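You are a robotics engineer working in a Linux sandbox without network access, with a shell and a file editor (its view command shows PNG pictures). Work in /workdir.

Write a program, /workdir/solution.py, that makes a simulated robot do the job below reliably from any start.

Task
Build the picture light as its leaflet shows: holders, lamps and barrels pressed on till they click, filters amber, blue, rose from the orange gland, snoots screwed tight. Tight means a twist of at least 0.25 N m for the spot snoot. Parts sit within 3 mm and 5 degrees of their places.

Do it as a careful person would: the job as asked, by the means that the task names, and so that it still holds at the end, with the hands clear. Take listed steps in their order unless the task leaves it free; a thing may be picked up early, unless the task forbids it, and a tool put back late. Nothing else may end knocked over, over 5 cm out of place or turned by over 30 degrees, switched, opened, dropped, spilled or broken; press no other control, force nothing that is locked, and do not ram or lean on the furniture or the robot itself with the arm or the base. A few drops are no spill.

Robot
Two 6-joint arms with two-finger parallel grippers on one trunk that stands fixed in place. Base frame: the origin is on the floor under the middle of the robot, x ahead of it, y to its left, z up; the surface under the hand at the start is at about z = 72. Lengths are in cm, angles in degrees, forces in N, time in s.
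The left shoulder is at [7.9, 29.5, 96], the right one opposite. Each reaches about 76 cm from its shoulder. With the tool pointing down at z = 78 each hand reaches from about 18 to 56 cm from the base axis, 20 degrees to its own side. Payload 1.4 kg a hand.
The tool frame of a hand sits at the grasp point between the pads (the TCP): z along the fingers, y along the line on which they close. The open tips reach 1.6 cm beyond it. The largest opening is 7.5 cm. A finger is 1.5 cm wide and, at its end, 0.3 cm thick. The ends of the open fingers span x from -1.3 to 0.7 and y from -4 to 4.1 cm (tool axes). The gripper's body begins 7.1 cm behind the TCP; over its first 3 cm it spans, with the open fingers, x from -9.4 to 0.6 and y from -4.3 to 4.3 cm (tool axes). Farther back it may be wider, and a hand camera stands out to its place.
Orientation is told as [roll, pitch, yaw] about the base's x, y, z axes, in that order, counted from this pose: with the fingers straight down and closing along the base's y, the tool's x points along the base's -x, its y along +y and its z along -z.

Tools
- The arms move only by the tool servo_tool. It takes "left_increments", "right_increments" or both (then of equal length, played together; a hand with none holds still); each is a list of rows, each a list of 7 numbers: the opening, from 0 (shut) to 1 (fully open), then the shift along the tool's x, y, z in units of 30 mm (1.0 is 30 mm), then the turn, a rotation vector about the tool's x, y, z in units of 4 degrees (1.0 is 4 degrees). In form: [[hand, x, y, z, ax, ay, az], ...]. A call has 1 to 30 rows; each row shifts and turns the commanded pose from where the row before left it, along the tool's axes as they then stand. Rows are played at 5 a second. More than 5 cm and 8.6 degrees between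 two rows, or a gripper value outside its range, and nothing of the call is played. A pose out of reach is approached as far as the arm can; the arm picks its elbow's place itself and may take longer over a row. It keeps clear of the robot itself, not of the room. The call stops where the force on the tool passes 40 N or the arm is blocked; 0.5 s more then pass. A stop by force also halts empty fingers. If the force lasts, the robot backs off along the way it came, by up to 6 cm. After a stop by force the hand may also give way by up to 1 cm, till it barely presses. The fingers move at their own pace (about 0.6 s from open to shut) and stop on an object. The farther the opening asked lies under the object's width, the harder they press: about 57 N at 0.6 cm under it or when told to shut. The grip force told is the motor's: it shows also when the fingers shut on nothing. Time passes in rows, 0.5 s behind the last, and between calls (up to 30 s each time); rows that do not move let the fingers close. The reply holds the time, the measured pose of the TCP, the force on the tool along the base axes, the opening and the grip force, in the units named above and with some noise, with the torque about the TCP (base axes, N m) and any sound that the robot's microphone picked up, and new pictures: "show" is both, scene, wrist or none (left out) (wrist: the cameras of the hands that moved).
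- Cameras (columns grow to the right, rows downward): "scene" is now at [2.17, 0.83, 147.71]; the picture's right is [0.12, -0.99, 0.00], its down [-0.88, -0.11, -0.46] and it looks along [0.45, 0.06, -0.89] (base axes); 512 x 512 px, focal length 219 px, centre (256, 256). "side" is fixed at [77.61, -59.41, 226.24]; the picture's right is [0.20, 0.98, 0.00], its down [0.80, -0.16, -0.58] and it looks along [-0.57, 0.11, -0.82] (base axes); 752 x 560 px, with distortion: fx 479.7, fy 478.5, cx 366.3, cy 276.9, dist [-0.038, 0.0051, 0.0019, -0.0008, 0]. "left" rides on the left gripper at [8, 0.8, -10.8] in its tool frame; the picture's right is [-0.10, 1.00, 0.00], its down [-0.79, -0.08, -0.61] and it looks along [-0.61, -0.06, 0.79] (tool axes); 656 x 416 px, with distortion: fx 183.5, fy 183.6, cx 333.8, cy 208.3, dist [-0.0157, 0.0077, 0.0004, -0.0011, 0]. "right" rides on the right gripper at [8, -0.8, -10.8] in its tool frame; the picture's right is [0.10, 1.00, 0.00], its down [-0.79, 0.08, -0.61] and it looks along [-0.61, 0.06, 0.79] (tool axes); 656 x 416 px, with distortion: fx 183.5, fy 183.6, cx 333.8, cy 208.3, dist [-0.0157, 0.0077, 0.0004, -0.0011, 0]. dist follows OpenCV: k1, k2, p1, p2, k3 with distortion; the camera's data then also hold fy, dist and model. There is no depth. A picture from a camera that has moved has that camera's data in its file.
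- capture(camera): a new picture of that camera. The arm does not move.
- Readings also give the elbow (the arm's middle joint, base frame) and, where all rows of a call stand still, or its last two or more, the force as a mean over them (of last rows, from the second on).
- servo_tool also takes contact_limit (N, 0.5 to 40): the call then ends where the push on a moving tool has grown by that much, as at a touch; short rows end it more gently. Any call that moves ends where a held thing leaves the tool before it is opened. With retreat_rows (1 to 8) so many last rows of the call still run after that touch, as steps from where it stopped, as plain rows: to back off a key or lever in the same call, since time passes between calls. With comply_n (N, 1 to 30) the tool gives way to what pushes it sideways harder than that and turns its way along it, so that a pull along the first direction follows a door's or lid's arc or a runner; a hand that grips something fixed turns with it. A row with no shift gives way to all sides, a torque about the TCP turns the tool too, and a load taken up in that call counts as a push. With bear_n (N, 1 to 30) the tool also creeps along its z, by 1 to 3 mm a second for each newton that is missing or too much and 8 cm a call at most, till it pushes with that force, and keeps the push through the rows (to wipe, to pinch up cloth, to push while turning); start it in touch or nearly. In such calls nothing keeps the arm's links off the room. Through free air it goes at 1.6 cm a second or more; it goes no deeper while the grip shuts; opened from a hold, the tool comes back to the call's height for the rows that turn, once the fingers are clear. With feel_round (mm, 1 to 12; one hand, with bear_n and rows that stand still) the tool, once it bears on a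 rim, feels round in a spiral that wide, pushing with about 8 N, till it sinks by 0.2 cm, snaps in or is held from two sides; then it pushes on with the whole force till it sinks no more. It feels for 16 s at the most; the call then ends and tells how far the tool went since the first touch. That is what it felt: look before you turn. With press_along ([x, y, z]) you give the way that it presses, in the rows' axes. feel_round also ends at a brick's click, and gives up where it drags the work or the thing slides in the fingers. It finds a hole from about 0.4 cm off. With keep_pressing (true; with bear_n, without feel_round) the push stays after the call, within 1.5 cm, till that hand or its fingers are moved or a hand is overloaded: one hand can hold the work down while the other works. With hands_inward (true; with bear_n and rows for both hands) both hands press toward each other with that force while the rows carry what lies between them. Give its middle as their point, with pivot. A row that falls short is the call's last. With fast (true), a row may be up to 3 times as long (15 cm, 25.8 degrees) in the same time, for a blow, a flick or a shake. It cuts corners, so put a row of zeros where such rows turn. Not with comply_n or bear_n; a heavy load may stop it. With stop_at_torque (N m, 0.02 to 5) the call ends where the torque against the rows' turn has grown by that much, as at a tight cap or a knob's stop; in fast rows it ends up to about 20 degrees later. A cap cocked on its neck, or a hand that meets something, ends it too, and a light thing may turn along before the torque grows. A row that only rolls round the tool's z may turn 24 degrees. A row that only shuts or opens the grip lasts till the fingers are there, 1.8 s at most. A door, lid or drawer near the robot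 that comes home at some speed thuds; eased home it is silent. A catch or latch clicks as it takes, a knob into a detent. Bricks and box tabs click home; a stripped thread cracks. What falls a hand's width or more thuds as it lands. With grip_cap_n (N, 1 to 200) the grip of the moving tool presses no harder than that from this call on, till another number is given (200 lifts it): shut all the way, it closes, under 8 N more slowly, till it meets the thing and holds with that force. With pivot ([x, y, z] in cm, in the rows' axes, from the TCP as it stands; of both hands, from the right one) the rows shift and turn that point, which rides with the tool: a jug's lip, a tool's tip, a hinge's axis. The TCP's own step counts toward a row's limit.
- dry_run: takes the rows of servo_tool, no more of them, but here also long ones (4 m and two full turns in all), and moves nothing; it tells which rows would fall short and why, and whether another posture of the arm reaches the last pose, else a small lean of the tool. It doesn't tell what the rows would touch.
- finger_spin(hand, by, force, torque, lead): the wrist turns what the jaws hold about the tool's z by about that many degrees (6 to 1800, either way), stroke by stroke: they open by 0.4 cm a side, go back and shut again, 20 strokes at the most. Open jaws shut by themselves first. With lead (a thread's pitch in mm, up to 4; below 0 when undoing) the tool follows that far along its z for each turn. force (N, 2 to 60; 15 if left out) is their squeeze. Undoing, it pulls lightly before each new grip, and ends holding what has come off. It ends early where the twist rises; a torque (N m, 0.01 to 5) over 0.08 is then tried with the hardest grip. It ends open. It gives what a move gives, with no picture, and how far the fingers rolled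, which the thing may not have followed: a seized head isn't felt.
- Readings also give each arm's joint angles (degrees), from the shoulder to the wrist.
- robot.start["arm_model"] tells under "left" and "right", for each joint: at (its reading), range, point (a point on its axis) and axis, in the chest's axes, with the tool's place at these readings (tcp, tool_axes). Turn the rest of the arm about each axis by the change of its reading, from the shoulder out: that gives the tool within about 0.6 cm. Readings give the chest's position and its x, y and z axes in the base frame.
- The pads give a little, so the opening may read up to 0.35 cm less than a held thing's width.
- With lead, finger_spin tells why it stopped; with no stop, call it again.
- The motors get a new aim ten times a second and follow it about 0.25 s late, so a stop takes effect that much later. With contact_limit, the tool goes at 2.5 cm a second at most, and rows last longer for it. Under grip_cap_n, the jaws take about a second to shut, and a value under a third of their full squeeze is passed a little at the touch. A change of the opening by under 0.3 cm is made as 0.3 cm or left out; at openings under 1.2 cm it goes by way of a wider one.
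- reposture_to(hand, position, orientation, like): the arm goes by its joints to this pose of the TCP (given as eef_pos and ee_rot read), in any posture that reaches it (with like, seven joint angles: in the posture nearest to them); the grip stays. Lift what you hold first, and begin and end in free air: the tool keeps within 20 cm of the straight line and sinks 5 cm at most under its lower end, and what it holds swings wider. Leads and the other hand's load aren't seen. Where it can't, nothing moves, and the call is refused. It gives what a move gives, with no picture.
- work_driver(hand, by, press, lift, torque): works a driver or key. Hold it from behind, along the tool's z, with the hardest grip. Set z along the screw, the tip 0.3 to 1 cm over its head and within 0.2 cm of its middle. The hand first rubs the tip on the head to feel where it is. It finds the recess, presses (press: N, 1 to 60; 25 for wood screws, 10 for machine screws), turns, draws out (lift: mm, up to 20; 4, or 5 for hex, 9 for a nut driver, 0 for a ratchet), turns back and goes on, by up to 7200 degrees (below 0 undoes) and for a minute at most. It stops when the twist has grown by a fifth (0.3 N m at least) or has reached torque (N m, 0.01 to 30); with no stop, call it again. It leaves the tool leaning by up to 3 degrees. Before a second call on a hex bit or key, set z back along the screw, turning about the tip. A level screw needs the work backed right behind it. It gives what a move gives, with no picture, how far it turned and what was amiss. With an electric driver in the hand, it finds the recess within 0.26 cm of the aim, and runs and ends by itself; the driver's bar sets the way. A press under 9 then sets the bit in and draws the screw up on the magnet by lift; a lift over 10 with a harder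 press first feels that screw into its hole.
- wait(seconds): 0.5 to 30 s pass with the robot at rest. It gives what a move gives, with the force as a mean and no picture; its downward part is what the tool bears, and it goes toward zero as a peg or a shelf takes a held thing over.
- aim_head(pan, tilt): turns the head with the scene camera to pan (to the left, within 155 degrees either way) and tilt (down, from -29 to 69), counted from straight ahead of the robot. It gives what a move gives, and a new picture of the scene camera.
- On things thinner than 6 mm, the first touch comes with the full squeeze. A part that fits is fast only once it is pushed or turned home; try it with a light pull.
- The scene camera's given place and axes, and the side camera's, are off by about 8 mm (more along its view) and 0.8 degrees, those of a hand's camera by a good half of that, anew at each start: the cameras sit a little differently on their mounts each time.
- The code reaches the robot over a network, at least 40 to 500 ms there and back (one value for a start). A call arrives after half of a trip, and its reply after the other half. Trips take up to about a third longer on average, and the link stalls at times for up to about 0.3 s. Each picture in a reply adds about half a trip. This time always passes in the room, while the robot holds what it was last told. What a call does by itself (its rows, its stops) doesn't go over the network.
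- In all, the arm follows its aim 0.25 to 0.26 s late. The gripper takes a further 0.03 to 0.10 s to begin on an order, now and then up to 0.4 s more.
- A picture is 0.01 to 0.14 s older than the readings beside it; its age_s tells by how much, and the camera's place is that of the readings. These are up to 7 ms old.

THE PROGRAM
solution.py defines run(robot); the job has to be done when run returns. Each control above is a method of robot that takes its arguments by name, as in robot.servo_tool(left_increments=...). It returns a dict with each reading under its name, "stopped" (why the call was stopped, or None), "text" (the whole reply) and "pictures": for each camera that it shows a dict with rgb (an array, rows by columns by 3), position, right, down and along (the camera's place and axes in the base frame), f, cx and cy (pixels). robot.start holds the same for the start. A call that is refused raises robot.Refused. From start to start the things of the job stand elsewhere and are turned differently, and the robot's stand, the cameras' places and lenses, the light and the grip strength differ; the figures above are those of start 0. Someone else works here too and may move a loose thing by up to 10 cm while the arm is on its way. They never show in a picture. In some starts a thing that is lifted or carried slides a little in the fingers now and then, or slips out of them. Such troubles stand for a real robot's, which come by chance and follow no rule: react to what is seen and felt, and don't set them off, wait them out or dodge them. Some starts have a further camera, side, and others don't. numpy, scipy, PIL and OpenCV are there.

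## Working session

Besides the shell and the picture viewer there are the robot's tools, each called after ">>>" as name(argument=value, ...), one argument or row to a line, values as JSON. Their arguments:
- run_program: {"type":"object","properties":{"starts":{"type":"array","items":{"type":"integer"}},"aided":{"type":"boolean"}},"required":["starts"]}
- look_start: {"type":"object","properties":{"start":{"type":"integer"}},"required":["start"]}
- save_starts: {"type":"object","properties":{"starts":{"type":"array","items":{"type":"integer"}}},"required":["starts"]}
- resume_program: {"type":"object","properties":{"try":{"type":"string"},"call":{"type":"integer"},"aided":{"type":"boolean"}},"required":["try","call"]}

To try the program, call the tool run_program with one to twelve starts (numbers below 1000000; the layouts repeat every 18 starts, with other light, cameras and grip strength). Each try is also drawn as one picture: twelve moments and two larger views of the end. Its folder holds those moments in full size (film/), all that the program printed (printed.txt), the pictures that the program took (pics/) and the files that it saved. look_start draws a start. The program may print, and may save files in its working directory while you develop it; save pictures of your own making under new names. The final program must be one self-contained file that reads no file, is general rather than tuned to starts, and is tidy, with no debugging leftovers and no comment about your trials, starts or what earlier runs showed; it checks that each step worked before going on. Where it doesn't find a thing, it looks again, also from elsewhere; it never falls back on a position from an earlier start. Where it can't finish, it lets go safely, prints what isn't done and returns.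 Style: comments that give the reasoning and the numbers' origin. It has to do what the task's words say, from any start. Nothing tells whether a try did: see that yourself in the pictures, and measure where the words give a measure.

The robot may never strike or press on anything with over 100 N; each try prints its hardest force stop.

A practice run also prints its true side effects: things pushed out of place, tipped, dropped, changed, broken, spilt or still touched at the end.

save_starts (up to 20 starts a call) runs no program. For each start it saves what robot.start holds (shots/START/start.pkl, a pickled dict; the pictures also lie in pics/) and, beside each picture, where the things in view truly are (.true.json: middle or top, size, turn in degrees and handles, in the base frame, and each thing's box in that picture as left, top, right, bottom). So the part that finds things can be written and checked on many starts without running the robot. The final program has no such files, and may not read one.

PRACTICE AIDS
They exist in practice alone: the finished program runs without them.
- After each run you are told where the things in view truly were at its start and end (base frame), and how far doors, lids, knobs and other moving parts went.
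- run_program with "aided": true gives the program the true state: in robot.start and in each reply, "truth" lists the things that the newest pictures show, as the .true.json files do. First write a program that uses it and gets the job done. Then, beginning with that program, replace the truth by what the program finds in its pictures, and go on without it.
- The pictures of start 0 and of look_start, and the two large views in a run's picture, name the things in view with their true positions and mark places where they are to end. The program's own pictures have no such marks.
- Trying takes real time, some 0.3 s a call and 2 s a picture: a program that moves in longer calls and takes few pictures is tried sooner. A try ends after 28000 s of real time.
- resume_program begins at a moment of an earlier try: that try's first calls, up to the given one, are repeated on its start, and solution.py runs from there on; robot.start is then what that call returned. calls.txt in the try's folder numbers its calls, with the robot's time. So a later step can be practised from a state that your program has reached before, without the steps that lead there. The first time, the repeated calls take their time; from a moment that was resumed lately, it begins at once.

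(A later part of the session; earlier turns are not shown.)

```bash
cd /workdir; cat dev/src/00_head.py dev/src/10_kin.py dev/src/20_solids.py dev/src/25_shapes.py dev/src/27_hand.py
```

```text
"""Build the three-spot picture light with two soft arms and their hand cameras."""
from collections import namedtuple
from contextlib import suppress
from functools import cached_property
from itertools import islice, permutations

import cv2
import numpy as np
from scipy.optimize import linprog
from scipy.signal import fftconvolve
from scipy.spatial import ConvexHull
from scipy.spatial.transform import Rotation


# ---------------------------------------------------------------------------
# Poses and arm kinematics (cm and degrees; a pose is a 4 x 4 matrix)
# ---------------------------------------------------------------------------

X, Y, Z = np.eye(3)
FINGERS_DOWN = np.diag([-1.0, 1.0, -1.0])


def turn(axis, degrees):
    """Rotation matrix (or a stack of them) about the axis numbered 0, 1 or 2."""
    angle = np.radians(degrees)
    i, j = (axis + 1) % 3, (axis + 2) % 3
    matrix = np.zeros(np.shape(angle) + (3, 3))
    matrix[..., axis, axis] = 1
    matrix[..., i, i] = matrix[..., j, j] = np.cos(angle)
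    matrix[..., j, i] = np.sin(angle)
    matrix[..., i, j] = -np.sin(angle)
    return matrix


def from_vector(degrees):
    return Rotation.from_rotvec(np.radians(degrees)).as_matrix()


def to_vector(matrix):
    return np.degrees(Rotation.from_matrix(matrix).as_rotvec())


def pose(place=(0, 0, 0), rotation=np.eye(3)):
    place, rotation = np.asarray(place, float), np.asarray(rotation, float)
    result = np.zeros(np.broadcast_shapes(place.shape[:-1], rotation.shape[:-2]) + (4, 4))
    result[..., :3, :3], result[..., :3, 3], result[..., 3, 3] = rotation, place, 1
    return result


def inverse(frame):
    back = np.swapaxes(frame[..., :3, :3], -1, -2)
    return pose(-(back @ frame[..., :3, 3:])[..., 0], back)


def apply(frame, points):
    return points @ np.swapaxes(frame[..., :3, :3], -1, -2) + frame[..., None, :3, 3]


def shifted(frame, shift):
    return pose(shift) @ frame


def nudged(frame, step):
    """The frame moved by step[:3] and turned about its own origin by step[3:]."""
    return pose(frame[:3, 3] + step[:3], from_vector(step[3:]) @ frame[:3, :3])


def between(first, last, share):
    rotation = from_vector(share * to_vector(last[:3, :3] @ first[:3, :3].T))
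    return pose(first[:3, 3] + share * (last[:3, 3] - first[:3, 3]), rotation @ first[:3, :3])


def unit(vectors):
    return vectors / np.maximum(np.linalg.norm(vectors, axis=-1, keepdims=True), 1e-9)


def lattice(reach, step):
    """Level points round the origin, on a square grid."""
    steps = np.arange(-round(reach / step), round(reach / step) + 1) * step
    return np.stack(np.meshgrid(steps, steps, [0], indexing="ij"), -1).reshape(-1, 3)


def wrapped(angle, period=360.0):
    return (angle + period / 2) % period - period / 2


def heading(vector):
    return np.degrees(np.arctan2(vector[..., 1], vector[..., 0]))


def angle_between(first, second):
    return np.degrees(np.arccos(np.clip(np.sum(unit(first) * unit(second), -1), -1, 1)))


# The links, read from robot.start["arm_model"] with the upper arm upright and the
# fingers down. Joints are counted alike on both arms: swing, shoulder, elbow, wrist
# pitch, wrist tilt, roll; the three pitch joints as the robot reads them.
LINKS = np.array([[0, 0, 0], [2, 0, 0], [0, 0, 26.4], [24.5, 0, 6], [0, 0, -7.4], [0, 0, 0]])
JOINT_AXES = (2, 1, 1, 1, 0, 2)
JOINT_ZERO = np.array([0, 0, 90, 90, 0, 0])
TOOL_IN_WRIST = np.array([-4.4, 0, -16.63])
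# The joints' ranges less 5 degrees for the errors of the readings. The elbow stays 22
# degrees short of straight, where the robot's own solver begins to cut poses short.
JOINT_LOW = np.array([-100, -30, 36, -83, -70, -112])
JOINT_HIGH = np.array([100, 110, 168, 83, 70, 112])


def joint_frames(base, joints):
    """The frames of the six joints and of the tool; joints may be a stack."""
    frame, frames = base, []
    for k, (link, axis) in enumerate(zip(LINKS, JOINT_AXES)):
        frame = frame @ pose(link, turn(axis, joints[..., k] - JOINT_ZERO[k]))
        frames.append(frame)
    return frames + [frame @ pose(TOOL_IN_WRIST, FINGERS_DOWN)]


def forward(base, joints):
    return joint_frames(base, np.asarray(joints, float))[-1]


def backward(base, tool):
    """Closed-form inverse kinematics, elbow up; out of reach, the elbow comes out straight."""
    tool = inverse(base) @ tool
    wrist_axes = tool[..., :3, :3] @ FINGERS_DOWN
    wrist = tool[..., :3, 3] - wrist_axes @ TOOL_IN_WRIST
    swing = heading(wrist)
    local = turn(2, -swing) @ wrist_axes
    pitch = np.arctan2(local[..., 0, 2], local[..., 2, 2])
    tilt = -np.arcsin(np.clip(local[..., 1, 2], -1, 1))
    roll = np.arctan2(local[..., 1, 0], local[..., 1, 1])
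    out = np.hypot(wrist[..., 0], wrist[..., 1]) - LINKS[1, 0] - LINKS[4, 2] * np.sin(pitch)
    up = wrist[..., 2] - LINKS[4, 2] * np.cos(pitch)
    upper, fore = LINKS[2, 2], np.linalg.norm(LINKS[3])
    bend = np.arccos(np.clip((out**2 + up**2 - upper**2 - fore**2) / (2 * upper * fore), -1, 1))
    shoulder = np.arctan2(out, up) - np.arctan2(fore * np.sin(bend), upper + fore * np.cos(bend))
    elbow = bend + np.arctan2(LINKS[3, 2], LINKS[3, 0])
    rest = np.degrees([shoulder, elbow, np.pi + pitch - shoulder - elbow, tilt, roll])
    return np.stack([swing, *rest], -1)


def joint_room(joints):
    """Degrees left to the nearest end of a joint's range (negative: out of reach)."""
    return np.minimum(joints - JOINT_LOW, JOINT_HIGH - joints).min(-1)


def jacobian(base, joints, point):
    """Shift of a point on the hand (cm) and turn of the hand (degrees) per joint degree."""
    frames = joint_frames(base, joints)
    axes = np.stack([frame[..., :3, axis] for frame, axis in zip(frames, JOINT_AXES)], -1)
    levers = np.stack([point - frame[..., :3, 3] for frame in frames[:6]], -1)
    return np.concatenate([np.radians(np.cross(axes, levers, axis=-2)), axes], -2)


def with_elbow(base, joints, elbow):
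    """Joints that keep the TCP's place with this elbow angle: the hand's lean makes up for it."""
    place, joints = forward(base, joints)[:3, 3], np.r_[joints[:2], elbow, joints[3:]]
    for _ in range(3):
        reached = forward(base, joints)[:3, 3]
        joints[[1, 3]] += np.linalg.lstsq(jacobian(base, joints, reached)[:3, [1, 3]], place - reached, rcond=None)[0]
    return joints


# ---------------------------------------------------------------------------
# Solid models: they say what a camera should see and what a hand would hit
# ---------------------------------------------------------------------------

(UNKNOWN, HAND, WOOD, RACK, TABLE, BLACK, WHITE, GREY, METAL, HOLE, LED, GLAND,
 AMBER, BLUE, ROSE, DULL, MAT) = range(17)


class Solid:
    """A convex solid round the given corners, less any convex holes."""

    def __init__(self, corners, side, top=None, holes=()):
        self.corners, self.holes = np.asarray(corners, float), list(holes)
        hull = ConvexHull(self.corners)
        _, first, face = np.unique(hull.equations.round(5) + 0.0, axis=0,
                                   return_index=True, return_inverse=True)
        self.normals, self.offsets = hull.equations[first, :3], hull.equations[first, 3]
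        self.paints = np.where(self.normals[:, 2] > 0.999, side if top is None else top, side)
        self.side = side
        ends, faces = [], []
        for i, neighbours in enumerate(hull.neighbors):
            for j in neighbours[(neighbours > i) & (face[neighbours] != face[i])]:
                ends.append(np.intersect1d(hull.simplices[i], hull.simplices[j]))
                faces.append((face[i], face[j]))
        self.edge_ends, self.edge_faces = self.corners[np.array(ends)], np.array(faces)
        low, high = self.corners.min(0), self.corners.max(0)
        self.rims = [np.clip(hole.edge_ends[np.all(beyond, 1)], low, high) for hole in self.holes
                     for beyond in (hole.edge_ends[:, :, 2] > high[2], hole.edge_ends[:, :, 2] < low[2])]
        self.middle = (low + high) / 2
        self.radius = np.linalg.norm(self.corners - self.middle, axis=1).max()

    def crossing(self, eye, rays):
        """Where rays from the eye enter and leave the solid, and the face they enter by."""
        slope = rays @ self.normals.T
        reach = -(self.normals @ eye + self.offsets) / np.where(np.abs(slope) < 1e-9, 1e-9, slope)
        entering = np.where(slope < -1e-9, reach, -np.inf)
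        return entering.max(1), np.where(slope >= -1e-9, reach, np.inf).min(1), entering.argmax(1)

    def hit(self, eye, rays):
        near, far, face = self.crossing(eye, rays)
        paint = self.paints[face]
        for hole in self.holes:
            start, end, _ = hole.crossing(eye, rays)
            inside = (start <= near) & (near < end)
            near, paint = np.where(inside, end, near), np.where(inside, hole.side, paint)
        return np.where((near < far) & (near > 0), near, np.inf), paint

    def distance(self, points):
        """A lower bound of the distance from the solid (negative inside)."""
        return (points @ self.normals.T + self.offsets).max(-1)

    def edges(self, eye):
        """The ends of the edges that may show from the eye."""
        facing = (self.normals @ eye + self.offsets > 0)[self.edge_faces]
        paints = self.paints[self.edge_faces]
        shown = (facing[:, 0] != facing[:, 1]) | (facing[:, 0] & (paints[:, 0] != paints[:, 1]))
        flat = np.abs(self.edge_ends[:, 0, 2] - self.edge_ends[:, 1, 2]) < 1e-6
        return np.concatenate([self.edge_ends[shown | (facing.any(1) & flat)], *self.rims])


def block(length, width, low, high, side, top=None, holes=(), at=(0, 0)):
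    corners = [(at[0] + x * length / 2, at[1] + y * width / 2, z)
               for x in (-1, 1) for y in (-1, 1) for z in (low, high)]
    return Solid(corners, side, top, holes)


def drum(rings, side, top=None, holes=(), sides=24):
    """A solid of revolution through rings of (diameter, height)."""
    angles = np.arange(sides) * 2 * np.pi / sides
    # The polygon's sides and corners lie equally far inside and outside the circle.
    scale = 1 / (1 + np.cos(np.pi / sides))
    corners = [(diameter * scale * np.cos(a), diameter * scale * np.sin(a), z)
               for diameter, z in rings for a in angles]
    return Solid(corners, side, top, holes)


def cylinder(diameter, low, high, side, top=None, holes=()):
    return drum([(diameter, low), (diameter, high)], side, top, holes)


class Thing:
    """A kind of thing at a pose; a part's origin is the middle of its underside."""

    def __init__(self, kind, frame, solids=None):
        self.kind, self.frame = kind, frame
        self.solids = SHAPES[kind] if solids is None else solids
        self.corners = np.concatenate([solid.corners for solid in self.solids])

    def at(self, frame):
        return Thing(self.kind, frame, self.solids)

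    @property
    def middle(self):
        return (self.frame @ np.r_[(self.corners.min(0) + self.corners.max(0)) / 2, 1])[:3]

    def distance(self, points):
        local = (points - self.frame[:3, 3]) @ self.frame[:3, :3]
        return np.min([solid.distance(local) for solid in self.solids], 0)


def clearance(points, things, radii=0.0, enough=3.0):
    """The room that each set of points (or balls) has from the things, up to `enough`."""
    flat, radii = points.reshape(-1, 3), np.broadcast_to(radii, points.shape[:-1]).ravel()
    room = np.full(len(flat), float(enough))
    span = enough + radii.max(initial=0)
    low, high = flat.min(0, initial=np.inf) - span, flat.max(0, initial=-np.inf) + span
    for thing in things:
        corners = apply(thing.frame, thing.corners)
        if np.any(corners.min(0) > high) or np.any(corners.max(0) < low):
            continue
        outside = np.maximum(corners.min(0) - flat, flat - corners.max(0)).max(1)
        near = np.flatnonzero(outside - radii < room)
        if len(near):
            distance = np.maximum(thing.distance(flat[near]), outside[near])
            room[near] = np.minimum(room[near], distance - radii[near])
    return room.reshape(points.shape[:-1]).min(-1)


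def cast(eye, rays, things):
    """Distance, paint and number of the thing that each unit ray meets first."""
    depth = np.full(len(rays), np.inf)
    paint, owner = np.full(len(rays), UNKNOWN), np.full(len(rays), -1)
    for number, thing in enumerate(things):
        axes = thing.frame[:3, :3]
        own_eye, own_rays = (eye - thing.frame[:3, 3]) @ axes, rays @ axes
        for solid in thing.solids:
            towards = solid.middle - own_eye
            aimed = np.flatnonzero(towards @ towards - np.maximum(own_rays @ towards, 0)**2
                                   < solid.radius**2)
            if len(aimed):
                near, colour = solid.hit(own_eye, own_rays[aimed])
                closer = near < depth[aimed]
                chosen = aimed[closer]
                depth[chosen], paint[chosen], owner[chosen] = near[closer], colour[closer], number
    return depth, paint, owner



# All sizes were measured by fitting these models to close pictures of the parts.
TABLE_TOP, BOARD_TOP, BAR_HEIGHT, PITCH = 72.0, 73.2, 2.6, 11.0


def rack(x, width, slot_length, slot_width):
    slots = [block(slot_length, slot_width, 0.05, 2, HOLE, at=(x, y - 0.38)) for y in (-9.42, 0, 9.42)]
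    return block(width, 25.8, 0, 1.12, RACK, holes=slots, at=(x, -0.38))


def filter_shape(colour):
    return [cylinder(4.0, 0, 0.6, colour), cylinder(4.7, 0.6, 1.4, colour)]


SHAPES = {
    "board": [block(79.7, 31.75, -1.2, 0, WOOD), rack(34.5, 6.0, 4.15, 1.78), rack(-25.97, 3.92, 1.76, 1.13)],
    "desk": [block(91, 39.5, -2, -1.19, TABLE, at=(1, -1.75)), block(14, 48, -2, -1.2, MAT, at=(50.5, 2.5))],
    "feeder": [block(12, 11.8, -1.2, 6.2, MAT), block(6, 9, 6.2, 6.3, WHITE, at=(0, -3.85))],
    "stamp": [block(4.4, 5.6, -1.2, 1.2, WOOD)], "pastels": [block(4.8, 8.5, -1.2, 1, MAT, WHITE)],
    "gland": [block(1.6, 1.3, 0.65, 1.95, GLAND, at=(-17.3, 0))],
    "bar": [block(33, 6.8, 0, BAR_HEIGHT, GREY, WHITE,
                  [block(4.08, 1.69, 1.4, 3, HOLE, at=(x, 0)) for x in (-PITCH, 0, PITCH)])],
    "holder": [block(4.0, 1.5, 0, 1.2, BLACK), block(5.2, 2.5, 1.2, 2.5, BLACK), cylinder(1.4, 2.5, 4, METAL),
               cylinder(5, 4, 5, BLACK), cylinder(4.05, 5, 5.95, WHITE, holes=[block(1.72, 1.0, 5, 7, HOLE)])],
    "lamp": [block(1.58, 1.0, 0.4, 1.0, WHITE), cylinder(2.2, 0.99, 1, DULL),
             drum([(2.2, 1), (3.15, 2.2), (3.45, 3.2), (3.45, 3.49)], METAL),
             cylinder(3.05, 3.2, 3.5, WHITE), cylinder(0.85, 3.2, 3.51, LED),
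             *(block(0.12, 0.12, 0, 0.4, METAL, at=(x, 0)) for x in (-0.265, 0.265))],
    "barrel": [cylinder(5, 0, 4.95, WHITE, holes=[cylinder(4.25, -1, 6, HOLE)])],
    "amber": filter_shape(AMBER), "blue": filter_shape(BLUE), "rose": filter_shape(ROSE),
    "snoot": [drum([(5.73, 0), (5.73, 2), (4.7, 2.4)], BLACK,
                   holes=[cylinder(4.1, -1, 5, BLACK), cylinder(5.2, -1, 1.8, BLACK)]),
              cylinder(4.7, 2.4, 3.6, BLACK, holes=[cylinder(4.1, -1, 5, BLACK)])]}
# From afar the lamp's bright rim is too thin to tell from its face, and inside the tubes it is too dark to see the floor.
FAR_SHAPES = {
    **SHAPES,
    "lamp": [SHAPES["lamp"][0], SHAPES["lamp"][4], drum([(2.2, 1), (3.15, 2.2), (3.45, 3.2), (3.45, 3.5)], METAL, WHITE)],
    "barrel": [cylinder(5, 0, 4.95, WHITE, holes=[cylinder(4.25, -1, 2.4, HOLE), cylinder(4.25, 2.5, 6, HOLE)])],
    "snoot": [drum([(5.73, 0), (5.73, 2), (4.7, 2.4)], BLACK), cylinder(4.7, 2.4, 3.6, BLACK)]}

FULL_OPENING = 7.5
FINGER = np.array([(0.7, 0, 1.6), (-0.9, 0, 1.6), (0.7, 0.35, 1.6), (-0.9, 0.35, 1.6),
                   (0.7, 0, -7), (0.7, 2.4, -6), (-8, 0, -7), (-8, 2.4, -7)])
HAND_BODY = [block(10, 9.6, -10.1, -7.1, HAND, at=(-4.4, 0)), block(6.4, 6.4, -20, -10, HAND, at=(-4.4, 0)),
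             block(3, 3.6, -13.4, -9.8, HAND, at=(8.6, 0)), block(9, 2, -13.6, -11.6, HAND, at=(3, 0))]


def hand_solids(width):
    return [Solid((FINGER + [0, width / 2, 0]) * [1, side, 1], HAND) for side in (-1, 1)] + HAND_BODY


def outline(solids, spacing):
    """Points along the edges of the solids."""
    points = [np.linspace(first, last, int(np.linalg.norm(last - first) / spacing) + 2)
              for solid in solids for first, last in solid.edge_ends]
    points = np.concatenate(points)
    return points[np.sort(np.unique(np.round(points / (0.25 * spacing)), axis=0, return_index=True)[1])]


FINGER_POINTS = outline([Solid(FINGER, HAND)], 1.5)
# Besides the edges, the body's face between the fingers, which a part could poke into.
BODY_POINTS = np.concatenate([outline(HAND_BODY, 3.0), [(x, y, -7.1) for x in (-6, -3) for y in (-1.6, 1.6)]])


def finger_points(width):
    finger = FINGER_POINTS + [0, width / 2, 0]
    return np.concatenate([finger, finger * [1, -1, 1]])


def hand_points(width):
    return np.concatenate([finger_points(width), BODY_POINTS])


# The upper arm, forearm and wrist, each in the frame of the joint that it follows.
LIMBS = {1: [block(8, 9, -4, 30, HAND)],
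         2: [block(31, 8, -3, 10, HAND, at=(12.5, 0))],
         3: [block(8, 9, -11, 4, HAND)],
         4: [block(9, 7, -6, 4, HAND)]}
LIMB_BALLS = {2: np.array([[16, 0, 6], [20, 0, 6]]), 3: np.array([[0, 0, 0], [0, 0, -4]]), 4: np.zeros((1, 3))}
```

```bash
cd /workdir; cat dev/src/30_view.py dev/src/32_fit.py dev/src/40_arm.py dev/src/45_motion.py
```

```text
# ---------------------------------------------------------------------------
# Pictures, and fitting a model's edges to them
# ---------------------------------------------------------------------------

# Usual colours of the paints, as tones. Only the direction of the change from one to another is
# used, so the light does not matter. Paints that mirror or vary are left out.
COLOURS = np.full((17, 3), np.nan)
for _paint, _colour in {
        HAND: (45, 45, 48), WOOD: (165, 135, 88), RACK: (130, 82, 50), TABLE: (95, 103, 112),
        BLACK: (35, 35, 37), WHITE: (215, 215, 213), GREY: (160, 156, 150), HOLE: (85, 80, 72),
        LED: (200, 180, 80), GLAND: (190, 70, 25), AMBER: (225, 130, 35), BLUE: (40, 100, 190),
        ROSE: (230, 100, 160), DULL: (110, 110, 110), MAT: (45, 70, 105)}.items():
    COLOURS[_paint] = np.log(np.add(_colour, 15))


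class View:
    """One picture of a hand camera, with the readings that tell where it was taken."""

    def __init__(self, arm, picture, state):
        self.arm, self.state, self.rgb = arm, state, picture["rgb"]
        self.focal = np.array([picture["f"], picture.get("fy", picture["f"])])
        self.centre = np.array([picture["cx"], picture["cy"]]) - 0.4  # told from the first pixel's corner
        self.lens = np.array(picture.get("dist", np.zeros(5)), float)
        self.size = np.array(self.rgb.shape[1::-1])
        self.place()

    def place(self, camera=None):
        self.camera = self.arm.true_pose(self.state) @ self.arm.mount if camera is None else camera
        self.tool = self.camera @ inverse(self.arm.mount)
        self.hand = Thing("hand", self.tool, hand_solids(self.state.width))

    @property
    def eye(self):
        return self.camera[:3, 3]

    @property
    def tones(self):
        """The colours' logarithms, in which differences are alike in light and shade."""
        return np.log(cv2.GaussianBlur(self.rgb.astype(np.float32), (0, 0), 1.0) + 15)

    @cached_property
    def slopes(self):
        """How the tones change along the columns and the rows."""
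        return np.stack(np.gradient(self.tones, axis=(1, 0)), 2)

    def bent(self, flat):
        k1, k2, p1, p2, k3 = self.lens
        x, y = flat[..., 0], flat[..., 1]
        r2 = np.minimum(x * x + y * y, 6.0)  # the picture's corners are at 4.7
        radial = 1 + r2 * (k1 + r2 * (k2 + r2 * k3))
        return np.stack([x * radial + 2 * p1 * x * y + p2 * (r2 + 2 * x * x),
                         y * radial + p1 * (r2 + 2 * y * y) + 2 * p2 * x * y], -1)

    def pixels(self, points, camera=None):
        camera = self.camera if camera is None else camera
        local = (points - camera[:3, 3]) @ camera[:3, :3]
        return self.bent(local[..., :2] / np.maximum(local[..., 2:], 1e-3)) * self.focal + self.centre

    def rays(self, pixels):
        wanted = (pixels - self.centre) / self.focal
        flat = wanted.copy()
        for _ in range(5):
            flat += 0.9 * (wanted - self.bent(flat))
        return unit(np.concatenate([flat, np.ones(flat.shape[:-1] + (1,))], -1)) @ self.camera[:3, :3].T

    def inside(self, pixels, border=0):
        return np.all((pixels >= border) & (pixels <= self.size - 1 - border), -1)

    def sample(self, pixels):
        spots = pixels.reshape(len(pixels), -1, 2).astype(np.float32)
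        values = cv2.remap(self.rgb.astype(np.float32), spots, None, cv2.INTER_CUBIC,
                           borderMode=cv2.BORDER_REPLICATE)
        return values.reshape(pixels.shape[:-1] + (3,))


class Edges:
    """The model edges of a thing that show in a view, and where the picture has them."""

    def __init__(self, view, thing, others, reach, spacing=3.0):
        self.view = view
        self.points, self.normals, self.change = self.expected(view, thing, others, spacing)
        self.shown = len(self.points)
        self.targets, self.peaks = np.zeros((0, 2)), np.zeros(0)
        if self.shown:
            self.search(view.pixels(apply(thing.frame, self.points)), reach)

    @staticmethod
    def expected(view, thing, others, spacing):
        own_eye = (view.eye - thing.frame[:3, 3]) @ thing.frame[:3, :3]
        ends = np.concatenate([solid.edges(own_eye) for solid in thing.solids])
        along = ends[:, 1] - ends[:, 0]
        distance = np.linalg.norm(ends.mean(1) - own_eye, axis=1)
        counts = np.linalg.norm(along, axis=1) / distance * view.focal[0] / spacing
        counts = np.clip(np.round(counts), 1, 60).astype(int)
        edge = np.repeat(np.arange(len(ends)), counts)
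        share = (np.arange(len(edge)) - np.repeat(np.cumsum(counts) - counts, counts) + 0.5) / counts[edge]
        points = ends[edge, 0] + share[:, None] * along[edge]
        placed = apply(thing.frame, points)
        pixels = view.pixels(placed)
        tangent = view.pixels(apply(thing.frame, points + 0.02 * unit(along[edge]))) - pixels
        keep = view.inside(pixels, 4)
        points, placed, pixels = points[keep], placed[keep], pixels[keep]
        normals = unit(tangent[keep][:, ::-1] * [1, -1])
        # An edge counts if it is the nearest thing on its ray, with one paint on either
        # side of it for some pixels, so that no neighbouring edge draws it aside.
        steps = np.array([-1.8, -0.3, 0.3, 1.8])
        rays = view.rays((pixels + steps[:, None, None] * normals).reshape(-1, 2))
        things = [thing, view.hand, *(other for other in others if other is not thing)]
        depth, paint, owner = (a.reshape(4, -1) for a in cast(view.eye, rays, things))
        nearest = np.minimum(depth[1], depth[2])
        keep = ((np.abs(nearest - np.linalg.norm(placed - view.eye, axis=1)) < 0.015 * nearest + 0.1)
                & (paint[1] != paint[2]) & (paint[0] == paint[1]) & (paint[2] == paint[3])
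                & ~(paint == HAND).any(0) & (owner[1:3] == 0).any(0))
        return points[keep], normals[keep], (COLOURS[paint[2]] - COLOURS[paint[1]])[keep]

    def search(self, pixels, reach):
        steps = np.arange(-reach - 1, reach + 1.1, 0.5)
        across = steps[:, None, None] * self.normals[:, None, None]
        sideways = np.array([-1, 0, 1])[:, None] * (self.normals[:, ::-1] * [1, -1])[:, None, None]
        profile = self.view.sample(pixels[:, None, None] + across + sideways).mean(2)
        slope = profile[:, 2:] - profile[:, :-2]
        known = np.isfinite(self.change[:, :1])
        strength = np.where(known, np.sum(slope * unit(np.nan_to_num(self.change))[:, None], -1),
                            np.linalg.norm(slope, axis=-1))
        left, middle, right = strength[:, :-2], strength[:, 1:-1], strength[:, 2:]
        peaks = np.where((middle >= left) & (middle > right), middle, 0)
        best = np.argmax(peaks * np.exp(-0.5 * (steps[2:-2] / reach)**2), 1)
        left, middle, right, peak = (a[np.arange(len(best)), best] for a in (left, middle, right, peaks))
        offset = steps[2:-2][best] + 0.25 * (right - left) / np.maximum(2 * middle - left - right, 1e-6)
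        found = peak > 9  # grey levels a pixel; the grain stays under this
        self.points, self.normals, self.peaks = self.points[found], self.normals[found], peak[found]
        self.targets = pixels[found] + offset[found, None] * self.normals

    def misses(self, frame, camera=None):
        """How many pixels the edges of the thing at this pose lie off those found."""
        return np.sum((self.view.pixels(apply(frame, self.points), camera) - self.targets) * self.normals, -1)


def robust_step(misses, start, spread, scale, prior=None):
    """Improve the numbers in `start` so that misses(numbers), in pixels, gets small.

    Misses over `scale` count less and less. The numbers are drawn to `prior` (else to
    where they begin) within `spread`.
    """
    numbers = np.array(start, float)
    prior = numbers.copy() if prior is None else prior
    now = misses(numbers)
    slopes = np.stack([misses(numbers + step) - now for step in 1e-3 * np.eye(len(numbers))], 1) / 1e-3
    step = np.zeros(len(numbers))
    for _ in range(6):
        # An edge point is good to 0.3 px, but neighbours err together: count it as 1 px.
        weights = 1 / (1 + ((now + slopes @ step) / scale)**2)**2
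        weights *= min(1.0, 1.0 / scale)**2
        step = -np.linalg.solve((slopes.T * weights) @ slopes + np.diag(1 / spread**2),
                                (slopes.T * weights) @ now + (numbers - prior) / spread**2)
    return numbers + step



def edge_match(views, thing, others, shifts, apart=False):
    """How well the pictures bear out the thing's edges (up to 1), for each of these shifts of it.

    With `apart`, each picture counts at the shift that suits it best.
    """
    total, count = np.zeros(len(shifts)), 20  # a few edges alone prove nothing
    for view in views:
        points, normals, change = Edges.expected(view, thing, others, 4)
        moved = view.pixels(thing.middle + shifts) - view.pixels(thing.middle)
        pixels = np.round(view.pixels(apply(thing.frame, points)) + moved[:, None]).astype(int)
        columns, rows = np.moveaxis(np.clip(pixels, 0, view.size - 1), -1, 0)
        slope = np.einsum("spdc,pd->spc", view.slopes[rows, columns], normals.astype(np.float32))
        known = np.isfinite(change[:, 0])
        strength = np.where(known, np.einsum("spc,pc->sp", slope, unit(np.nan_to_num(change))),
                            0.7 * np.linalg.norm(slope, axis=-1))
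        weights = np.where(known, 1, 0.4)  # a mirror's outline may or may not show
        matches = np.tanh(strength / 0.12) @ weights
        total += matches.max() if apart else matches
        count += weights.sum()
    return total / count


def fit_things(views, things, others, spread, reaches, pivot=None):
    """Move the things together onto their edges in the views. Returns the share of edges that fit.

    They shift and turn within the spread (cm and degrees) along the axes of the pivot, which
    unless it is given lies at the first thing's middle and has the base's axes.
    """
    pivot = pose(things[0].middle) if pivot is None else pivot
    places, step = [inverse(pivot) @ thing.frame for thing in things], np.zeros(6)
    for reach in reaches:
        edges = [(Edges(view, thing, [*things, *others], reach, 2), place)
                 for view in views for thing, place in zip(things, places)]

        def misses(numbers):
            moved = pivot @ nudged(pose(), numbers)
            return np.concatenate([own.misses(moved @ place) for own, place in edges])

        step = robust_step(misses, step, np.array(spread), max(reach / 2.5, 0.7), np.zeros(6))
        for thing, place in zip(things, places):
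            thing.frame = pivot @ nudged(pose(), step) @ place
    return np.sum(np.abs(misses(step)) < 1) / max(sum(own.shown for own, _ in edges), 1)


def fit_camera(view, things, others, reaches=(4, 3, 2, 1.5), spread=(0.2, 0.2, 0.2, 0.25, 0.25, 0.25)):
    """Correct the view's camera by the edges of things that are known. Returns their shares that fit."""
    first, step = view.camera, np.zeros(6)
    for reach in reaches:
        edges = [Edges(view, thing, [*things, *others], reach, 4) for thing in things]

        def by_thing(numbers):
            return [own.misses(thing.frame, nudged(first, numbers)) for own, thing in zip(edges, things)]

        step = robust_step(lambda numbers: np.concatenate(by_thing(numbers)), step, np.array(spread),
                           max(reach / 2.5, 0.7), np.zeros(6))
        view.place(nudged(first, step))
    return np.array([np.sum(np.abs(misses) < 1) / max(own.shown, 1) for misses, own in zip(by_thing(step), edges)])

# ---------------------------------------------------------------------------
# The arms: what the readings truly mean
# ---------------------------------------------------------------------------

# The true joints differ from the read ones by an offset, found anew at each start, and by
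# two small terms that belong to the build (fitted to camera poses): a sag under the weight
# that a joint carries, in degrees per N m, and a share of the joint's lag behind its aim.
SAG = np.array([0, 0.05, -0.08, 0.5, 1.4, 0])
PLAY = np.array([-0.35, -0.08, -0.05, -0.08, -0.15, -0.1])
LINK_WEIGHTS = np.array([14.7, 9.8, 4.4, 3.9, 7.8])  # N


def sag(base, joints):
    frames = joint_frames(base, joints)
    at = [frame[:3, 3] for frame in frames]
    middles = np.array([(at[1] + at[2]) / 2, (at[2] + at[3]) / 2, at[3], at[4], at[5] + 6.5 * frames[6][:3, 2]])
    torques = [np.cross(middles[max(k - 1, 0):] - at[k], -Z).T @ LINK_WEIGHTS[max(k - 1, 0):]
               @ frames[k][:3, axis] / 100 for k, axis in enumerate(JOINT_AXES)]
    return SAG * torques


def read_pose(reply, side):
    rotation = Rotation.from_euler("xyz", reply[side + "_ee_rot"], degrees=True).as_matrix()
    return pose(reply[side + "_eef_pos"], rotation @ FINGERS_DOWN)


class State:
    """An arm's readings at one moment."""

    def __init__(self, side, base, reply, aim):
        self.read = read_pose(reply, side)
        self.joints = backward(base, self.read)
        self.lag = np.zeros(6) if aim is None else backward(base, aim) - self.joints
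        self.bend = sag(base, self.joints) + PLAY * np.clip(self.lag, -1, 1)
        self.width, self.grip = reply[side + "_width"], reply[side + "_grip_force"]
        self.force = np.array(reply.get(side + "_mean force", reply[side + "_contact_force"]))
        self.torque = np.array(reply[side + "_torque"])


class ArmModel:
    """One arm's geometry with its errors: joint offsets, the camera's mounting, the stand."""

    # Usual size and spread of the errors (cm and degrees), fitted to pictures of the bar.
    USUAL = np.array([0] * 12 + [0, 0, -0.5, 0, -0.7, 0])
    SPREAD = np.array([1.5, 0.5, 1, 2, 2, 2.2] + [0.4] * 3 + [0.3] * 3 + [0.2, 0.25, 0.3, 0.25, 0.25, 0.01])

    def __init__(self, side, start):
        self.side = side
        swing_axis, shoulder = start["arm_model"][side]["point"][:2]
        self.given_base = pose(np.round(start["chest position"], 1) + [*swing_axis[:2], shoulder[2]])
        picture = start["pictures"][side]
        axes = Rotation.from_matrix(np.stack([picture[k] for k in ("right", "down", "along")], 1))
        self.given_mount = inverse(read_pose(start, side)) @ pose(picture["position"], axes.as_matrix())
        self.adopt(self.USUAL)

    def adopt(self, errors):
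        self.errors = errors
        self.mount, self.base = nudged(self.given_mount, errors[6:12]), nudged(self.given_base, errors[12:])

    def true_pose(self, state):
        return forward(self.base, state.joints + state.bend + self.errors[:6])

# How far a joint that has slid comes to rest short of its aim (degrees), and the motors'
# springs (N m a degree). Both were measured; the springs by pressing on the board.
FRICTION = np.array([0.33, 1.2, 1.0, 0.65, 0.6, 0.65])
SPRINGS = np.radians([80, 80, 80, 10, 10, 10])


class Trouble(Exception):
    """A step did not go as planned; the caller looks again and plans anew."""


class Arm(ArmModel):
    """An arm that is told true poses: it allows for the readings' errors and for friction."""

    def __init__(self, robot, side):
        super().__init__(side, robot.start)
        self.robot, self.aim, self.opening, self.other, self.held = robot, None, FULL_OPENING, None, None
        self.outward, self.clicks = 1 if side == "left" else -1, 0
        self.task, self.failed = None, []  # the tool pose that it now works at, and those where work failed
        # Friction varies, so it is learnt in use: for steady sliding, and for the wrist's small steps.
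        self.friction, self.lags = FRICTION.copy(), FRICTION.copy()
        self.read(robot.start)

    def read(self, reply):
        self.reply, self.state = reply, State(self.side, self.given_base, reply, self.aim)

    @property
    def joints(self):
        return self.state.joints + self.state.bend + self.errors[:6]

    @property
    def tool(self):
        return forward(self.base, self.joints)

    def call(self, control, **arguments):
        reply = getattr(self.robot, control)(**arguments)
        self.clicks += "snap" in reply["text"]
        self.read(reply)
        self.other.read(reply)
        return reply

    def forget_aim(self):
        """Where the commanded pose is not known, make it the read one."""
        self.aim = self.state.read
        self.call("reposture_to", hand=self.side, position=self.reply[self.side + "_eef_pos"],
                  orientation=self.reply[self.side + "_ee_rot"])

    def trust(self, view):
        """Shift the model so that it has the hand where this fitted view has it."""
        self.base = view.tool @ inverse(self.true_pose(view.state)) @ self.base

    def lead(self, joints, point, push):
        """How far ahead to aim the joints to push down at a point with this force."""
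        slopes = jacobian(self.base, joints, point)
        return -push * np.degrees(slopes[..., 2, :]) / 100 / SPRINGS

    def aims_along(self, path, stride, push=0.0):
        """The angles to command so that the true joints go through the path's corners."""
        corners = [self.joints, *path]
        steps = [corners[0]]
        for first, last in zip(corners, corners[1:]):
            tools = forward(self.base, np.linspace(first, last, 9))
            length = np.linalg.norm(np.diff(tools[:, :3, 3], axis=0), axis=1).max()
            angle = np.linalg.norm(to_vector(tools[1:, :3, :3] @ inverse(tools[:-1])[:, :3, :3]), axis=1).max()
            count = int(np.ceil(8 * max(length / stride, angle / (2 * stride), 1e-3)))
            steps.extend(np.linspace(first, last, count + 1)[1:])
        aims, ahead, resting = [], np.zeros(6), steps[0]
        for step in steps[1:]:
            # A joint that is to move is aimed ahead by its friction; the others rest.
            moving = np.abs(step - resting) > 0.1
            ahead = np.where(moving, self.friction * np.sign(step - resting), ahead)
            resting = np.where(moving, step, resting)
            lead = ahead + self.lead(step, forward(self.base, step)[:3, 3], push)
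            aims.append(step - self.errors[:6] - sag(self.base, step) - PLAY * np.clip(lead, -1, 1) + lead)
        return np.array(aims)

    def row(self, first, last):
        step = inverse(first) @ last
        return np.r_[self.opening / FULL_OPENING, step[:3, 3] / 3, to_vector(step[:3, :3]) / 4].tolist()

    def allows(self, path, push=0.0):
        """Ask the robot whether it would go this way and push at its end, or stop short of its own body."""
        aims = self.aims_along(path, 4.0)
        if push:
            aims = np.r_[aims, aims[-1] + np.outer(np.linspace(0.25, 1, 4), self.lead(path[-1], forward(self.base, path[-1])[:3, 3], push))]
        chosen = np.unique(np.linspace(0, len(aims) - 1, 30).round().astype(int))
        poses = [self.aim, *forward(self.given_base, aims[chosen])]
        rows = [self.row(first, last) for first, last in zip(poses, poses[1:])]
        return "fall short" not in self.robot.dry_run(**{self.side + "_increments": rows})["text"]

    def send(self, aims, rest, **options):
        """Command these angles one after the other, then rest some rows for the arm to settle."""
        poses = [self.aim]
        for aim in forward(self.given_base, np.reshape(aims, (-1, 6))):
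            first, step = poses[-1], inverse(poses[-1]) @ aim
            # A row may be 5 cm and 8.6 degrees long.
            count = int(max(np.linalg.norm(step[:3, 3]) / 4.8, np.linalg.norm(to_vector(step[:3, :3])) / 8.4)) + 1
            poses += [between(first, aim, (k + 1) / count) for k in range(count)]
        poses += poses[-1:] * rest
        for first in range(0, len(poses) - 1, 30):
            batch = poses[first:first + 31]
            self.aim = batch[-1]
            rows = [self.row(before, after) for before, after in zip(batch, batch[1:])]
            reply = self.call("servo_tool", **{self.side + "_increments": rows}, **options)
            if reply["stopped"] or "out of reach" in reply["text"]:
                # Either leaves the commanded poses of both arms elsewhere than they were sent.
                self.forget_aim()
                self.other.forget_aim()
                raise Trouble(reply["stopped"] or "a pose was out of reach")
        return reply

    def follow(self, path, stride=4.0, rest=3, push=0.0, **options):
        """Go through these true joint angles, `stride` cm a row."""
        return self.send(self.aims_along(path, stride, push), rest, **options)

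    def line_to(self, *goals):
        """The joints along straight lines from the tool through the goals."""
        tools = [self.tool]
        for goal in goals:
            first, step = tools[-1], inverse(tools[-1]) @ goal
            count = int(max(np.linalg.norm(step[:3, 3]) / 1.5, np.linalg.norm(to_vector(step[:3, :3])) / 7)) + 1
            tools += [between(first, goal, (k + 1) / count) for k in range(count)]
        path = backward(self.base, np.array(tools[1:]))
        if joint_room(path).min() < -4:
            raise Trouble("a straight way leaves the arm's reach")
        # The wrist works at about the shoulder's height, so going up or down hardly takes the
        # elbow, which then sticks and jumps. It stays at rest, or else it turns early and steadily.
        start, change = self.joints[2], path[-1, 2] - self.joints[2]
        for elbows in (np.full(len(path), start), start + change * np.minimum(np.linspace(0, 1.5, len(path) + 1)[1:], 1)):
            steady = np.array([with_elbow(self.base, joints, elbow) for joints, elbow in zip(path, elbows)])
            leans = np.abs((steady - path)[:, 1:4].sum(1))
            if leans[-1] < 2.5 and leans.max() < 6 and joint_room(steady).min() > -4:
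                return list(steady)
        return list(path)

    def come_down(self, path, **options):
        """Follow a way down and tell how far the TCP ends off it.

        The faster a joint goes, the further it overshoots, so the shoulder always keeps one pace.
        """
        before, goal = forward(self.base, path[-2:])[:, :3, 3]
        stride = 1.45 * np.linalg.norm(goal - before) / max(abs(path[-1][1] - path[-2][1]), 1e-3)
        self.follow(path, np.clip(stride, 0.5, 1.1), **options)
        return self.tool[:3, 3] - goal

    def grip(self, opening, force=200):
        self.opening = min(opening, FULL_OPENING)
        return self.send([], 4, grip_cap_n=force)

    def view(self):
        return View(self, self.robot.capture(camera=self.side)["pictures"][self.side], self.state)


def leaning(arm, place, lean, yaw):
    """The tool at a place, turned by yaw and leaning away from the arm's base."""
    out = turn(2, heading(place - arm.base[:3, 3]))
    return pose(place, out @ turn(1, -lean) @ out.T @ turn(2, yaw) @ FINGERS_DOWN)
```

```bash
cd /workdir; cat dev/src/48_travel.py dev/src/50_calib.py dev/src/55_bench.py
```

```text
def surroundings(board):
    """What stands round the board, as generous blocks in the board's frame."""
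    leaflets = Solid([(x, y, z) for x in (-46, 46) for y, z in ((17.5, -1.2), (33.7, 25.8), (45, 25.8), (45, -1.2))], UNKNOWN)
    return [Thing("leaflets", board.frame, [leaflets]),
            Thing("bench", board.frame, [block(40, 120, -8, 32, UNKNOWN, at=(-69, 0))]),
            Thing("twine", board.frame, [block(16, 14, -1.2, 16, UNKNOWN, at=(58, 31))])]


# The robot aims a hand no nearer to its beam and its arms' feet than these boxes let these balls
# come (centre in the tool frame, radius). They fit what dry_run answers to within 0.7 cm.
TRUNK = Thing("trunk", pose(), [block(32, 86, 79.3, 85.5, HAND), *(block(21.6, 8, 80, 100.5, HAND, at=(0, y)) for y in (-29.5, 29.5))])
HAND_BALLS = np.array([[8.8, 0, -12, 1.8], [-4.4, 0, -17.3, 3.5], *(
    [x, side * y, z, radius] for side in (-1, 1) for x, y, z, radius in (
        (-0.1, 3.6, 0.8, 1.5), (-1.2, 4, -5, 3.1), (-7.6, 4.2, -6.2, 2.9), (9.8, 2.3, -12.8, 0.1)))])


def trunk_room(arm, joints):
    frames = joint_frames(arm.given_base, joints - arm.errors[:6])
    centres = np.concatenate([apply(frames[6], HAND_BALLS[:, :3]), apply(frames[3], X[None])], -2)
    beyond = np.array([np.maximum(box.corners.min(0) - centres, centres - box.corners.max(0)) for box in TRUNK.solids])
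    return (np.linalg.norm(np.maximum(beyond, 0), axis=-1) - np.r_[HAND_BALLS[:, 3], 5.8]).min((0, -1))


def limbs(arm):
    frames = joint_frames(arm.base, arm.joints)
    held = [arm.held.at(frames[6] @ arm.held.grip)] if arm.held else []
    return [Thing("hand", frames[6], hand_solids(arm.state.width)), *held,
            *(Thing("arm", frames[k], solids) for k, solids in LIMBS.items())]


def arm_room(arm, joints, width, things, carried=np.zeros((0, 3)), enough=3.0):
    """The room that the arm has at these joints, with carried points given in the tool frame."""
    frames = joint_frames(arm.base, joints)
    points = apply(frames[6], np.concatenate([hand_points(width), carried]))
    balls = np.concatenate([apply(frames[k], centres) for k, centres in LIMB_BALLS.items()], -2)
    radii = np.r_[np.zeros(points.shape[-2]), np.full(balls.shape[-2], 4.5)]
    return clearance(np.concatenate([points, balls], -2), things, radii, enough)


def route(arm, goal, things, carried=np.zeros((0, 3))):
    """Corners of a short way to the goal joints that keeps clear of the things."""
    start, width = arm.joints, max(arm.state.width, arm.opening)
    ends = arm_room(arm, np.array([start, goal]), width, things, carried)

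    def clear(corners):
        steps = np.concatenate([np.linspace(first, last, int(np.abs(last - first).max() / 2.5) + 2)
                                for first, last in zip(corners, corners[1:])])
        # The way needs 2.5 cm of room; next to an end that has less, it may have less too.
        places = forward(arm.base, steps)[:, :3, 3]
        needed = np.minimum(2.5, np.minimum(
            ends[0] - 0.2 + 0.3 * np.linalg.norm(places - places[0], axis=1),
            ends[1] - 0.2 + 0.3 * np.linalg.norm(places - places[-1], axis=1)))
        return (trunk_room(arm, steps).min() >= min(trunk_room(arm, steps[[0, -1]]).min() - 0.3, 1)
                and np.all(arm_room(arm, steps, width, things, carried) >= needed))

    def tucked(joints, share):
        return joints + share * (np.array([joints[0], 0, 100, 55, 0, joints[5]]) - joints)

    def raised(joints, degrees):
        return joints + degrees * np.array([0, -1, 0.3, 0.5, 0, 0])

    def detours(joints):
        corners = [joints, *(tucked(joints, share) for share in (0.3, 0.6, 1)),
                   *(raised(joints, degrees) for degrees in (8, 16, 28))]
        corners += [backward(arm.base, shifted(forward(arm.base, joints), [0, 0, up])) for up in (5, 10)]
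        return [corner for corner in corners if joint_room(corner) >= min(joint_room(joints), 0)]

    ways = [[start, first, last, goal] for first in detours(start) for last in detours(goal)]
    ways.sort(key=lambda way: np.abs(np.diff(way, axis=0) * [1, 1, 1, 0.6, 0.6, 0.5]).max(1).sum())
    ways = ([start, *(corner for before, corner in zip(way, way[1:]) if corner is not before)] for way in ways)
    for way in islice(filter(clear, ways), 12):
        if arm.allows(way[1:]):
            return way[1:]
    raise Trouble("no clear way leads there")


def viewpoints(arm, target, distance, lean, yaw):
    """Joints that show the target in the clear part of the picture, nearest to the wish first."""
    leans, yaws, extra = (grid.ravel() for grid in np.meshgrid(
        np.arange(-20, 61, 10), np.arange(-130, 131, 10), [0, 4, 9]))
    axes = turn(2, yaws) @ turn(1, -leans) @ FINGERS_DOWN
    # 16 degrees off the fingers' direction, the target shows 45 rows above their tips.
    sight = arm.given_mount[:3, 3] + np.outer(distance + extra, turn(1, -16) @ Z)
    joints = backward(arm.base, pose(target - (axes @ sight[..., None])[..., 0], axes))
    cost = np.abs(leans - lean) + 0.5 * np.abs(yaws - yaw) + 4 * extra
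    order = np.argsort(cost, kind="stable")
    return joints[order[joint_room(joints[order]) > 3]]

# ---------------------------------------------------------------------------
# Finding the bar and the board, and with them the arms' errors
# ---------------------------------------------------------------------------

BARE_BOARD = Thing("board", pose([40, 0, BOARD_TOP]), [block(200, 200, -1, 0, WOOD)])


def flat_pose(numbers):
    return pose([numbers[0], numbers[1], BOARD_TOP], turn(2, numbers[2]))


def ground(height, cell=0.5):
    """A grid of points at this height over all that the arms can reach."""
    return np.stack(np.meshgrid(np.arange(5, 85, cell), np.arange(-70, 70, cell), [height],
                                indexing="ij"), -1)[:, :, 0]


def wood_and_white(view, points):
    """Which of the points show wood, which white, and which lie in the picture at all."""
    pixels = view.pixels(points)
    seen = view.inside(pixels)
    red, green, blue = np.moveaxis(view.sample(pixels) + 1, -1, 0)
    # Under all casts the board's blue is 0.4 to 0.65 of its red; the floor has less green.
    wood = seen & (blue < 0.72 * red) & (blue > 0.33 * red) & (green > 0.72 * red)
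    white = seen & (blue > 0.78 * red) & (green > (np.median(green[wood]) if wood.any() else 255))
    return wood, white, seen


def best_match(points, layers, size):
    """Lay a pattern on the grid at all places and turns; gives the best score and its pose.

    Each layer is (evidence, weight, function that tells the pattern's cells from how far
    they lie along and across). Both patterns lie roughly across the robot.
    """
    cell = points[1, 0, 0] - points[0, 0, 0]
    span = np.arange(-int(size / cell), int(size / cell) + 1) * cell
    offsets = np.stack(np.meshgrid(span, span, indexing="ij"), -1)
    matches = []
    for yaw in np.arange(-114, -65, 1.5):
        along, across = np.abs(np.moveaxis(offsets @ turn(2, yaw)[:2, :2], -1, 0))
        masks = [cells(along, across) for _, _, cells in layers]
        score = sum(cv2.filter2D(evidence.astype(np.float32), -1, weight * mask / mask.sum(), borderType=0)
                    for (evidence, weight, _), mask in zip(layers, masks))
        matches.append((score.max(), *points[np.unravel_index(score.argmax(), score.shape)][:2], yaw))
    return max(matches)[0], np.array(max(matches)[1:])


def spot_bar(view):
    """How well and where this view shows the bar: a white strip with three slots, amid wood."""
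    points = ground(BOARD_TOP + BAR_HEIGHT)
    wood, white, seen = wood_and_white(view, points)
    return best_match(points, [
        (1.0 * white - wood, 1, lambda x, y: (x < 16.5) & (y < 3.4)),
        (1.0 * wood - white, 1, lambda x, y: (x < 20) & (y < 7.5) & ((x > 17.5) | (y > 5))),
        (seen & ~white, 0.7, lambda x, y: (x < 16) & (y < 0.8) & (np.abs(wrapped(x, PITCH)) < 1.8))], 22)


def spot_board(views):
    """Where the views together have the board: a field of wood with none round it."""
    points = ground(BOARD_TOP)
    woods, _, seen = np.sum([wood_and_white(view, points) for view in views], 0)
    share = woods / np.maximum(seen, 1)
    return best_match(points, [
        (share, 1, lambda x, y: (x < 39.6) & (y < 15.8) & (y > 13)),
        (share, 1, lambda x, y: (x < 39.6) & (y < 15.8) & (x > 37)),
        (share, -1, lambda x, y: (x < 39.6) & (y < 18.5) & (y > 15.8)),
        (share, -1, lambda x, y: (x < 42.5) & (y < 15.8) & (x > 39.6))], 48)[1]


class Calibration:
    """Fits both arms' errors and the places of the bar and the board to the pictures."""

    def __init__(self, arms):
        self.arms = arms
        self.bar, self.board = (Thing(kind, pose()) for kind in ("bar", "board"))
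        self.numbers = np.r_[ArmModel.USUAL, ArmModel.USUAL, np.zeros(6)]
        self.spread = np.r_[ArmModel.SPREAD, ArmModel.SPREAD, [10.0] * 6]

    def cameras(self, views, numbers):
        for arm, errors in zip(self.arms, (numbers[:18], numbers[18:36])):
            arm.adopt(errors)
        return [view.arm.true_pose(view.state) @ view.arm.mount for view in views]

    def improve(self, views, misses, scale):
        prior = np.r_[ArmModel.USUAL, ArmModel.USUAL, self.numbers[36:]]
        self.numbers = robust_step(misses, self.numbers, self.spread, scale, prior)
        self.cameras([], self.numbers)
        self.bar.frame, self.board.frame = flat_pose(self.numbers[36:39]), flat_pose(self.numbers[39:])
        for view in views:
            view.place()

    def begin(self, views):
        """A first fit, from the outlines. Tells whether each arm saw the bar twice."""
        scores, places = (np.array(column) for column in zip(*map(spot_bar, views)))
        # A full match scores 2.7. Before this fit, true matches agree within some 7 cm.
        agreeing = (np.linalg.norm(places[:, None, :2] - places[:, :2], axis=-1) < 7) & (scores > 1)
        chosen = agreeing[np.argmax(agreeing @ scores)]
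        spotted = [(view, place) for view, place, good in zip(views, places, chosen) if good]
        if any(sum(view.arm is arm for view, _ in spotted) < 2 for arm in self.arms):
            return False
        self.numbers[36:39] = np.median(places[chosen], 0)
        slots = np.array([[-PITCH, 0, BAR_HEIGHT], [PITCH, 0, BAR_HEIGHT]])
        targets = np.array([view.pixels(apply(flat_pose(place), slots)) for view, place in spotted])

        def misses(numbers):
            points = apply(flat_pose(numbers[36:39]), slots)
            cameras = self.cameras([view for view, _ in spotted], numbers)
            return (np.array([view.pixels(points, camera)
                              for (view, _), camera in zip(spotted, cameras)]) - targets).ravel()

        for scale in (15, 8, 5, 5):
            self.improve(views, misses, scale)
        self.refine(views, (8, 6, 4, 3), [self.bar])
        self.numbers[39:] = spot_board(views)
        self.board.frame = flat_pose(self.numbers[39:])
        self.refine(views, (9, 7, 5, 4, 3, 2), [self.bar, self.board])
        return True

    def refine(self, views, reaches, things, others=()):
        """Fit the edges of the bar, or of bar and board; gives each view's share that fits."""
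        around = [*others, self.bar, self.board if self.board in things else BARE_BOARD]
        for reach in reaches:
            edges = [[Edges(view, thing, around, reach, 6) for thing in things] for view in views]

            def by_view(numbers):
                frames = flat_pose(numbers[36:39]), flat_pose(numbers[39:])
                cameras = self.cameras(views, numbers)
                return [np.concatenate([own.misses(frame, camera) for own, frame in zip(pair, frames)])
                        for pair, camera in zip(edges, cameras)]

            self.improve(views, lambda numbers: np.concatenate(by_view(numbers)), max(reach / 2.5, 0.7))
        return np.array([np.sum(np.abs(misses) < 1) / max(sum(own.shown for own in pair), 1)
                         for misses, pair in zip(by_view(self.numbers), edges)])

# ---------------------------------------------------------------------------
# What is known of the bench, and moving among the things on it
# ---------------------------------------------------------------------------

class Bench:
    """The arms, the bar with what is built on it, and the loose parts."""

    def __init__(self, robot):
        self.arms = left, right = Arm(robot, "left"), Arm(robot, "right")
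        left.other, right.other = right, left
        self.calibration = Calibration(self.arms)
        self.bar, self.board = self.calibration.bar, self.calibration.board
        self.table = Thing("table", pose(), [block(90, 200, 64, TABLE_TOP, TABLE, at=(50, 0))])
        self.stations = [{}, {}, {}]  # for each slot of the bar, its parts by kind
        self.loose = []
        self.neighbours = []  # other people's things, between which a part may have fallen
        self.around = []  # what else must not be touched
        self.bar_lost = False
        self.last_place = None  # where a part that goes missing was last known to be

    @property
    def built(self):
        return [part for station in self.stations for part in station.values()]

    @property
    def missing(self):
        """The kinds of the parts whose places are not known, one entry for each part."""
        known = [part.kind for part in (*self.built, *self.loose, *(arm.held for arm in self.arms if arm.held))]
        return [kind for kind in KINDS for _ in range((1 if kind in FILTERS else 3) - known.count(kind))]

    def lose(self, part):
        self.loose.remove(part)
        self.last_place = part.middle

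    def scene(self, *but):
        """All that the cameras are expected to see, but for the things named."""
        things = [self.table, self.board, self.bar, *self.built, *self.loose, *self.neighbours, TRUNK]
        return [thing for thing in things if not any(thing is other for other in but)]

    def obstacles(self, arm):
        return [*self.scene(), *self.around, *limbs(arm.other)]

    def move(self, arm, joints, rest=3):
        """Take the arm, with what it holds, round everything to these joints."""
        carried = np.zeros((0, 3)) if arm.held is None else apply(arm.held.grip, arm.held.corners[::3])
        arm.follow(route(arm, joints, self.obstacles(arm), carried), 4.0 if arm.held is None else 3.0, rest)

    def travel(self, arm, joints):
        self.clear_away(arm.other)
        self.move(arm, joints)

    def clear_away(self, arm):
        """Park the arm at its own side, high enough for the other one to pass."""
        parked = np.array([25.0 * arm.outward, -22, 106, 75, 0, 0])
        if np.abs(arm.joints - parked).max() > 6:
            arm.adopt(arm.errors)
            self.move(arm, parked, rest=0)

    def look_at(self, arm, target, distance, lean, yaw):
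        """A picture of the target from about the wished side, or None if there is no way to take one."""
        if not arm.other.held:
            self.clear_away(arm.other)
        arm.adopt(arm.errors)
        choices = viewpoints(arm, np.array(target, float), distance, lean, yaw)[:200]
        roomy = (arm_room(arm, choices, FULL_OPENING, self.obstacles(arm)) >= 2.5) & (trunk_room(arm, choices) > 1)
        eyes = (forward(arm.base, choices) @ arm.mount)[:, :3, 3]
        roomy &= cast(np.array(target, float), unit(eyes - target), [TRUNK])[0] > np.linalg.norm(eyes - target, axis=1)
        for joints in choices[roomy][:4]:
            try:
                self.move(arm, joints)
                return arm.view()
            except Trouble:
                continue
        return None
```

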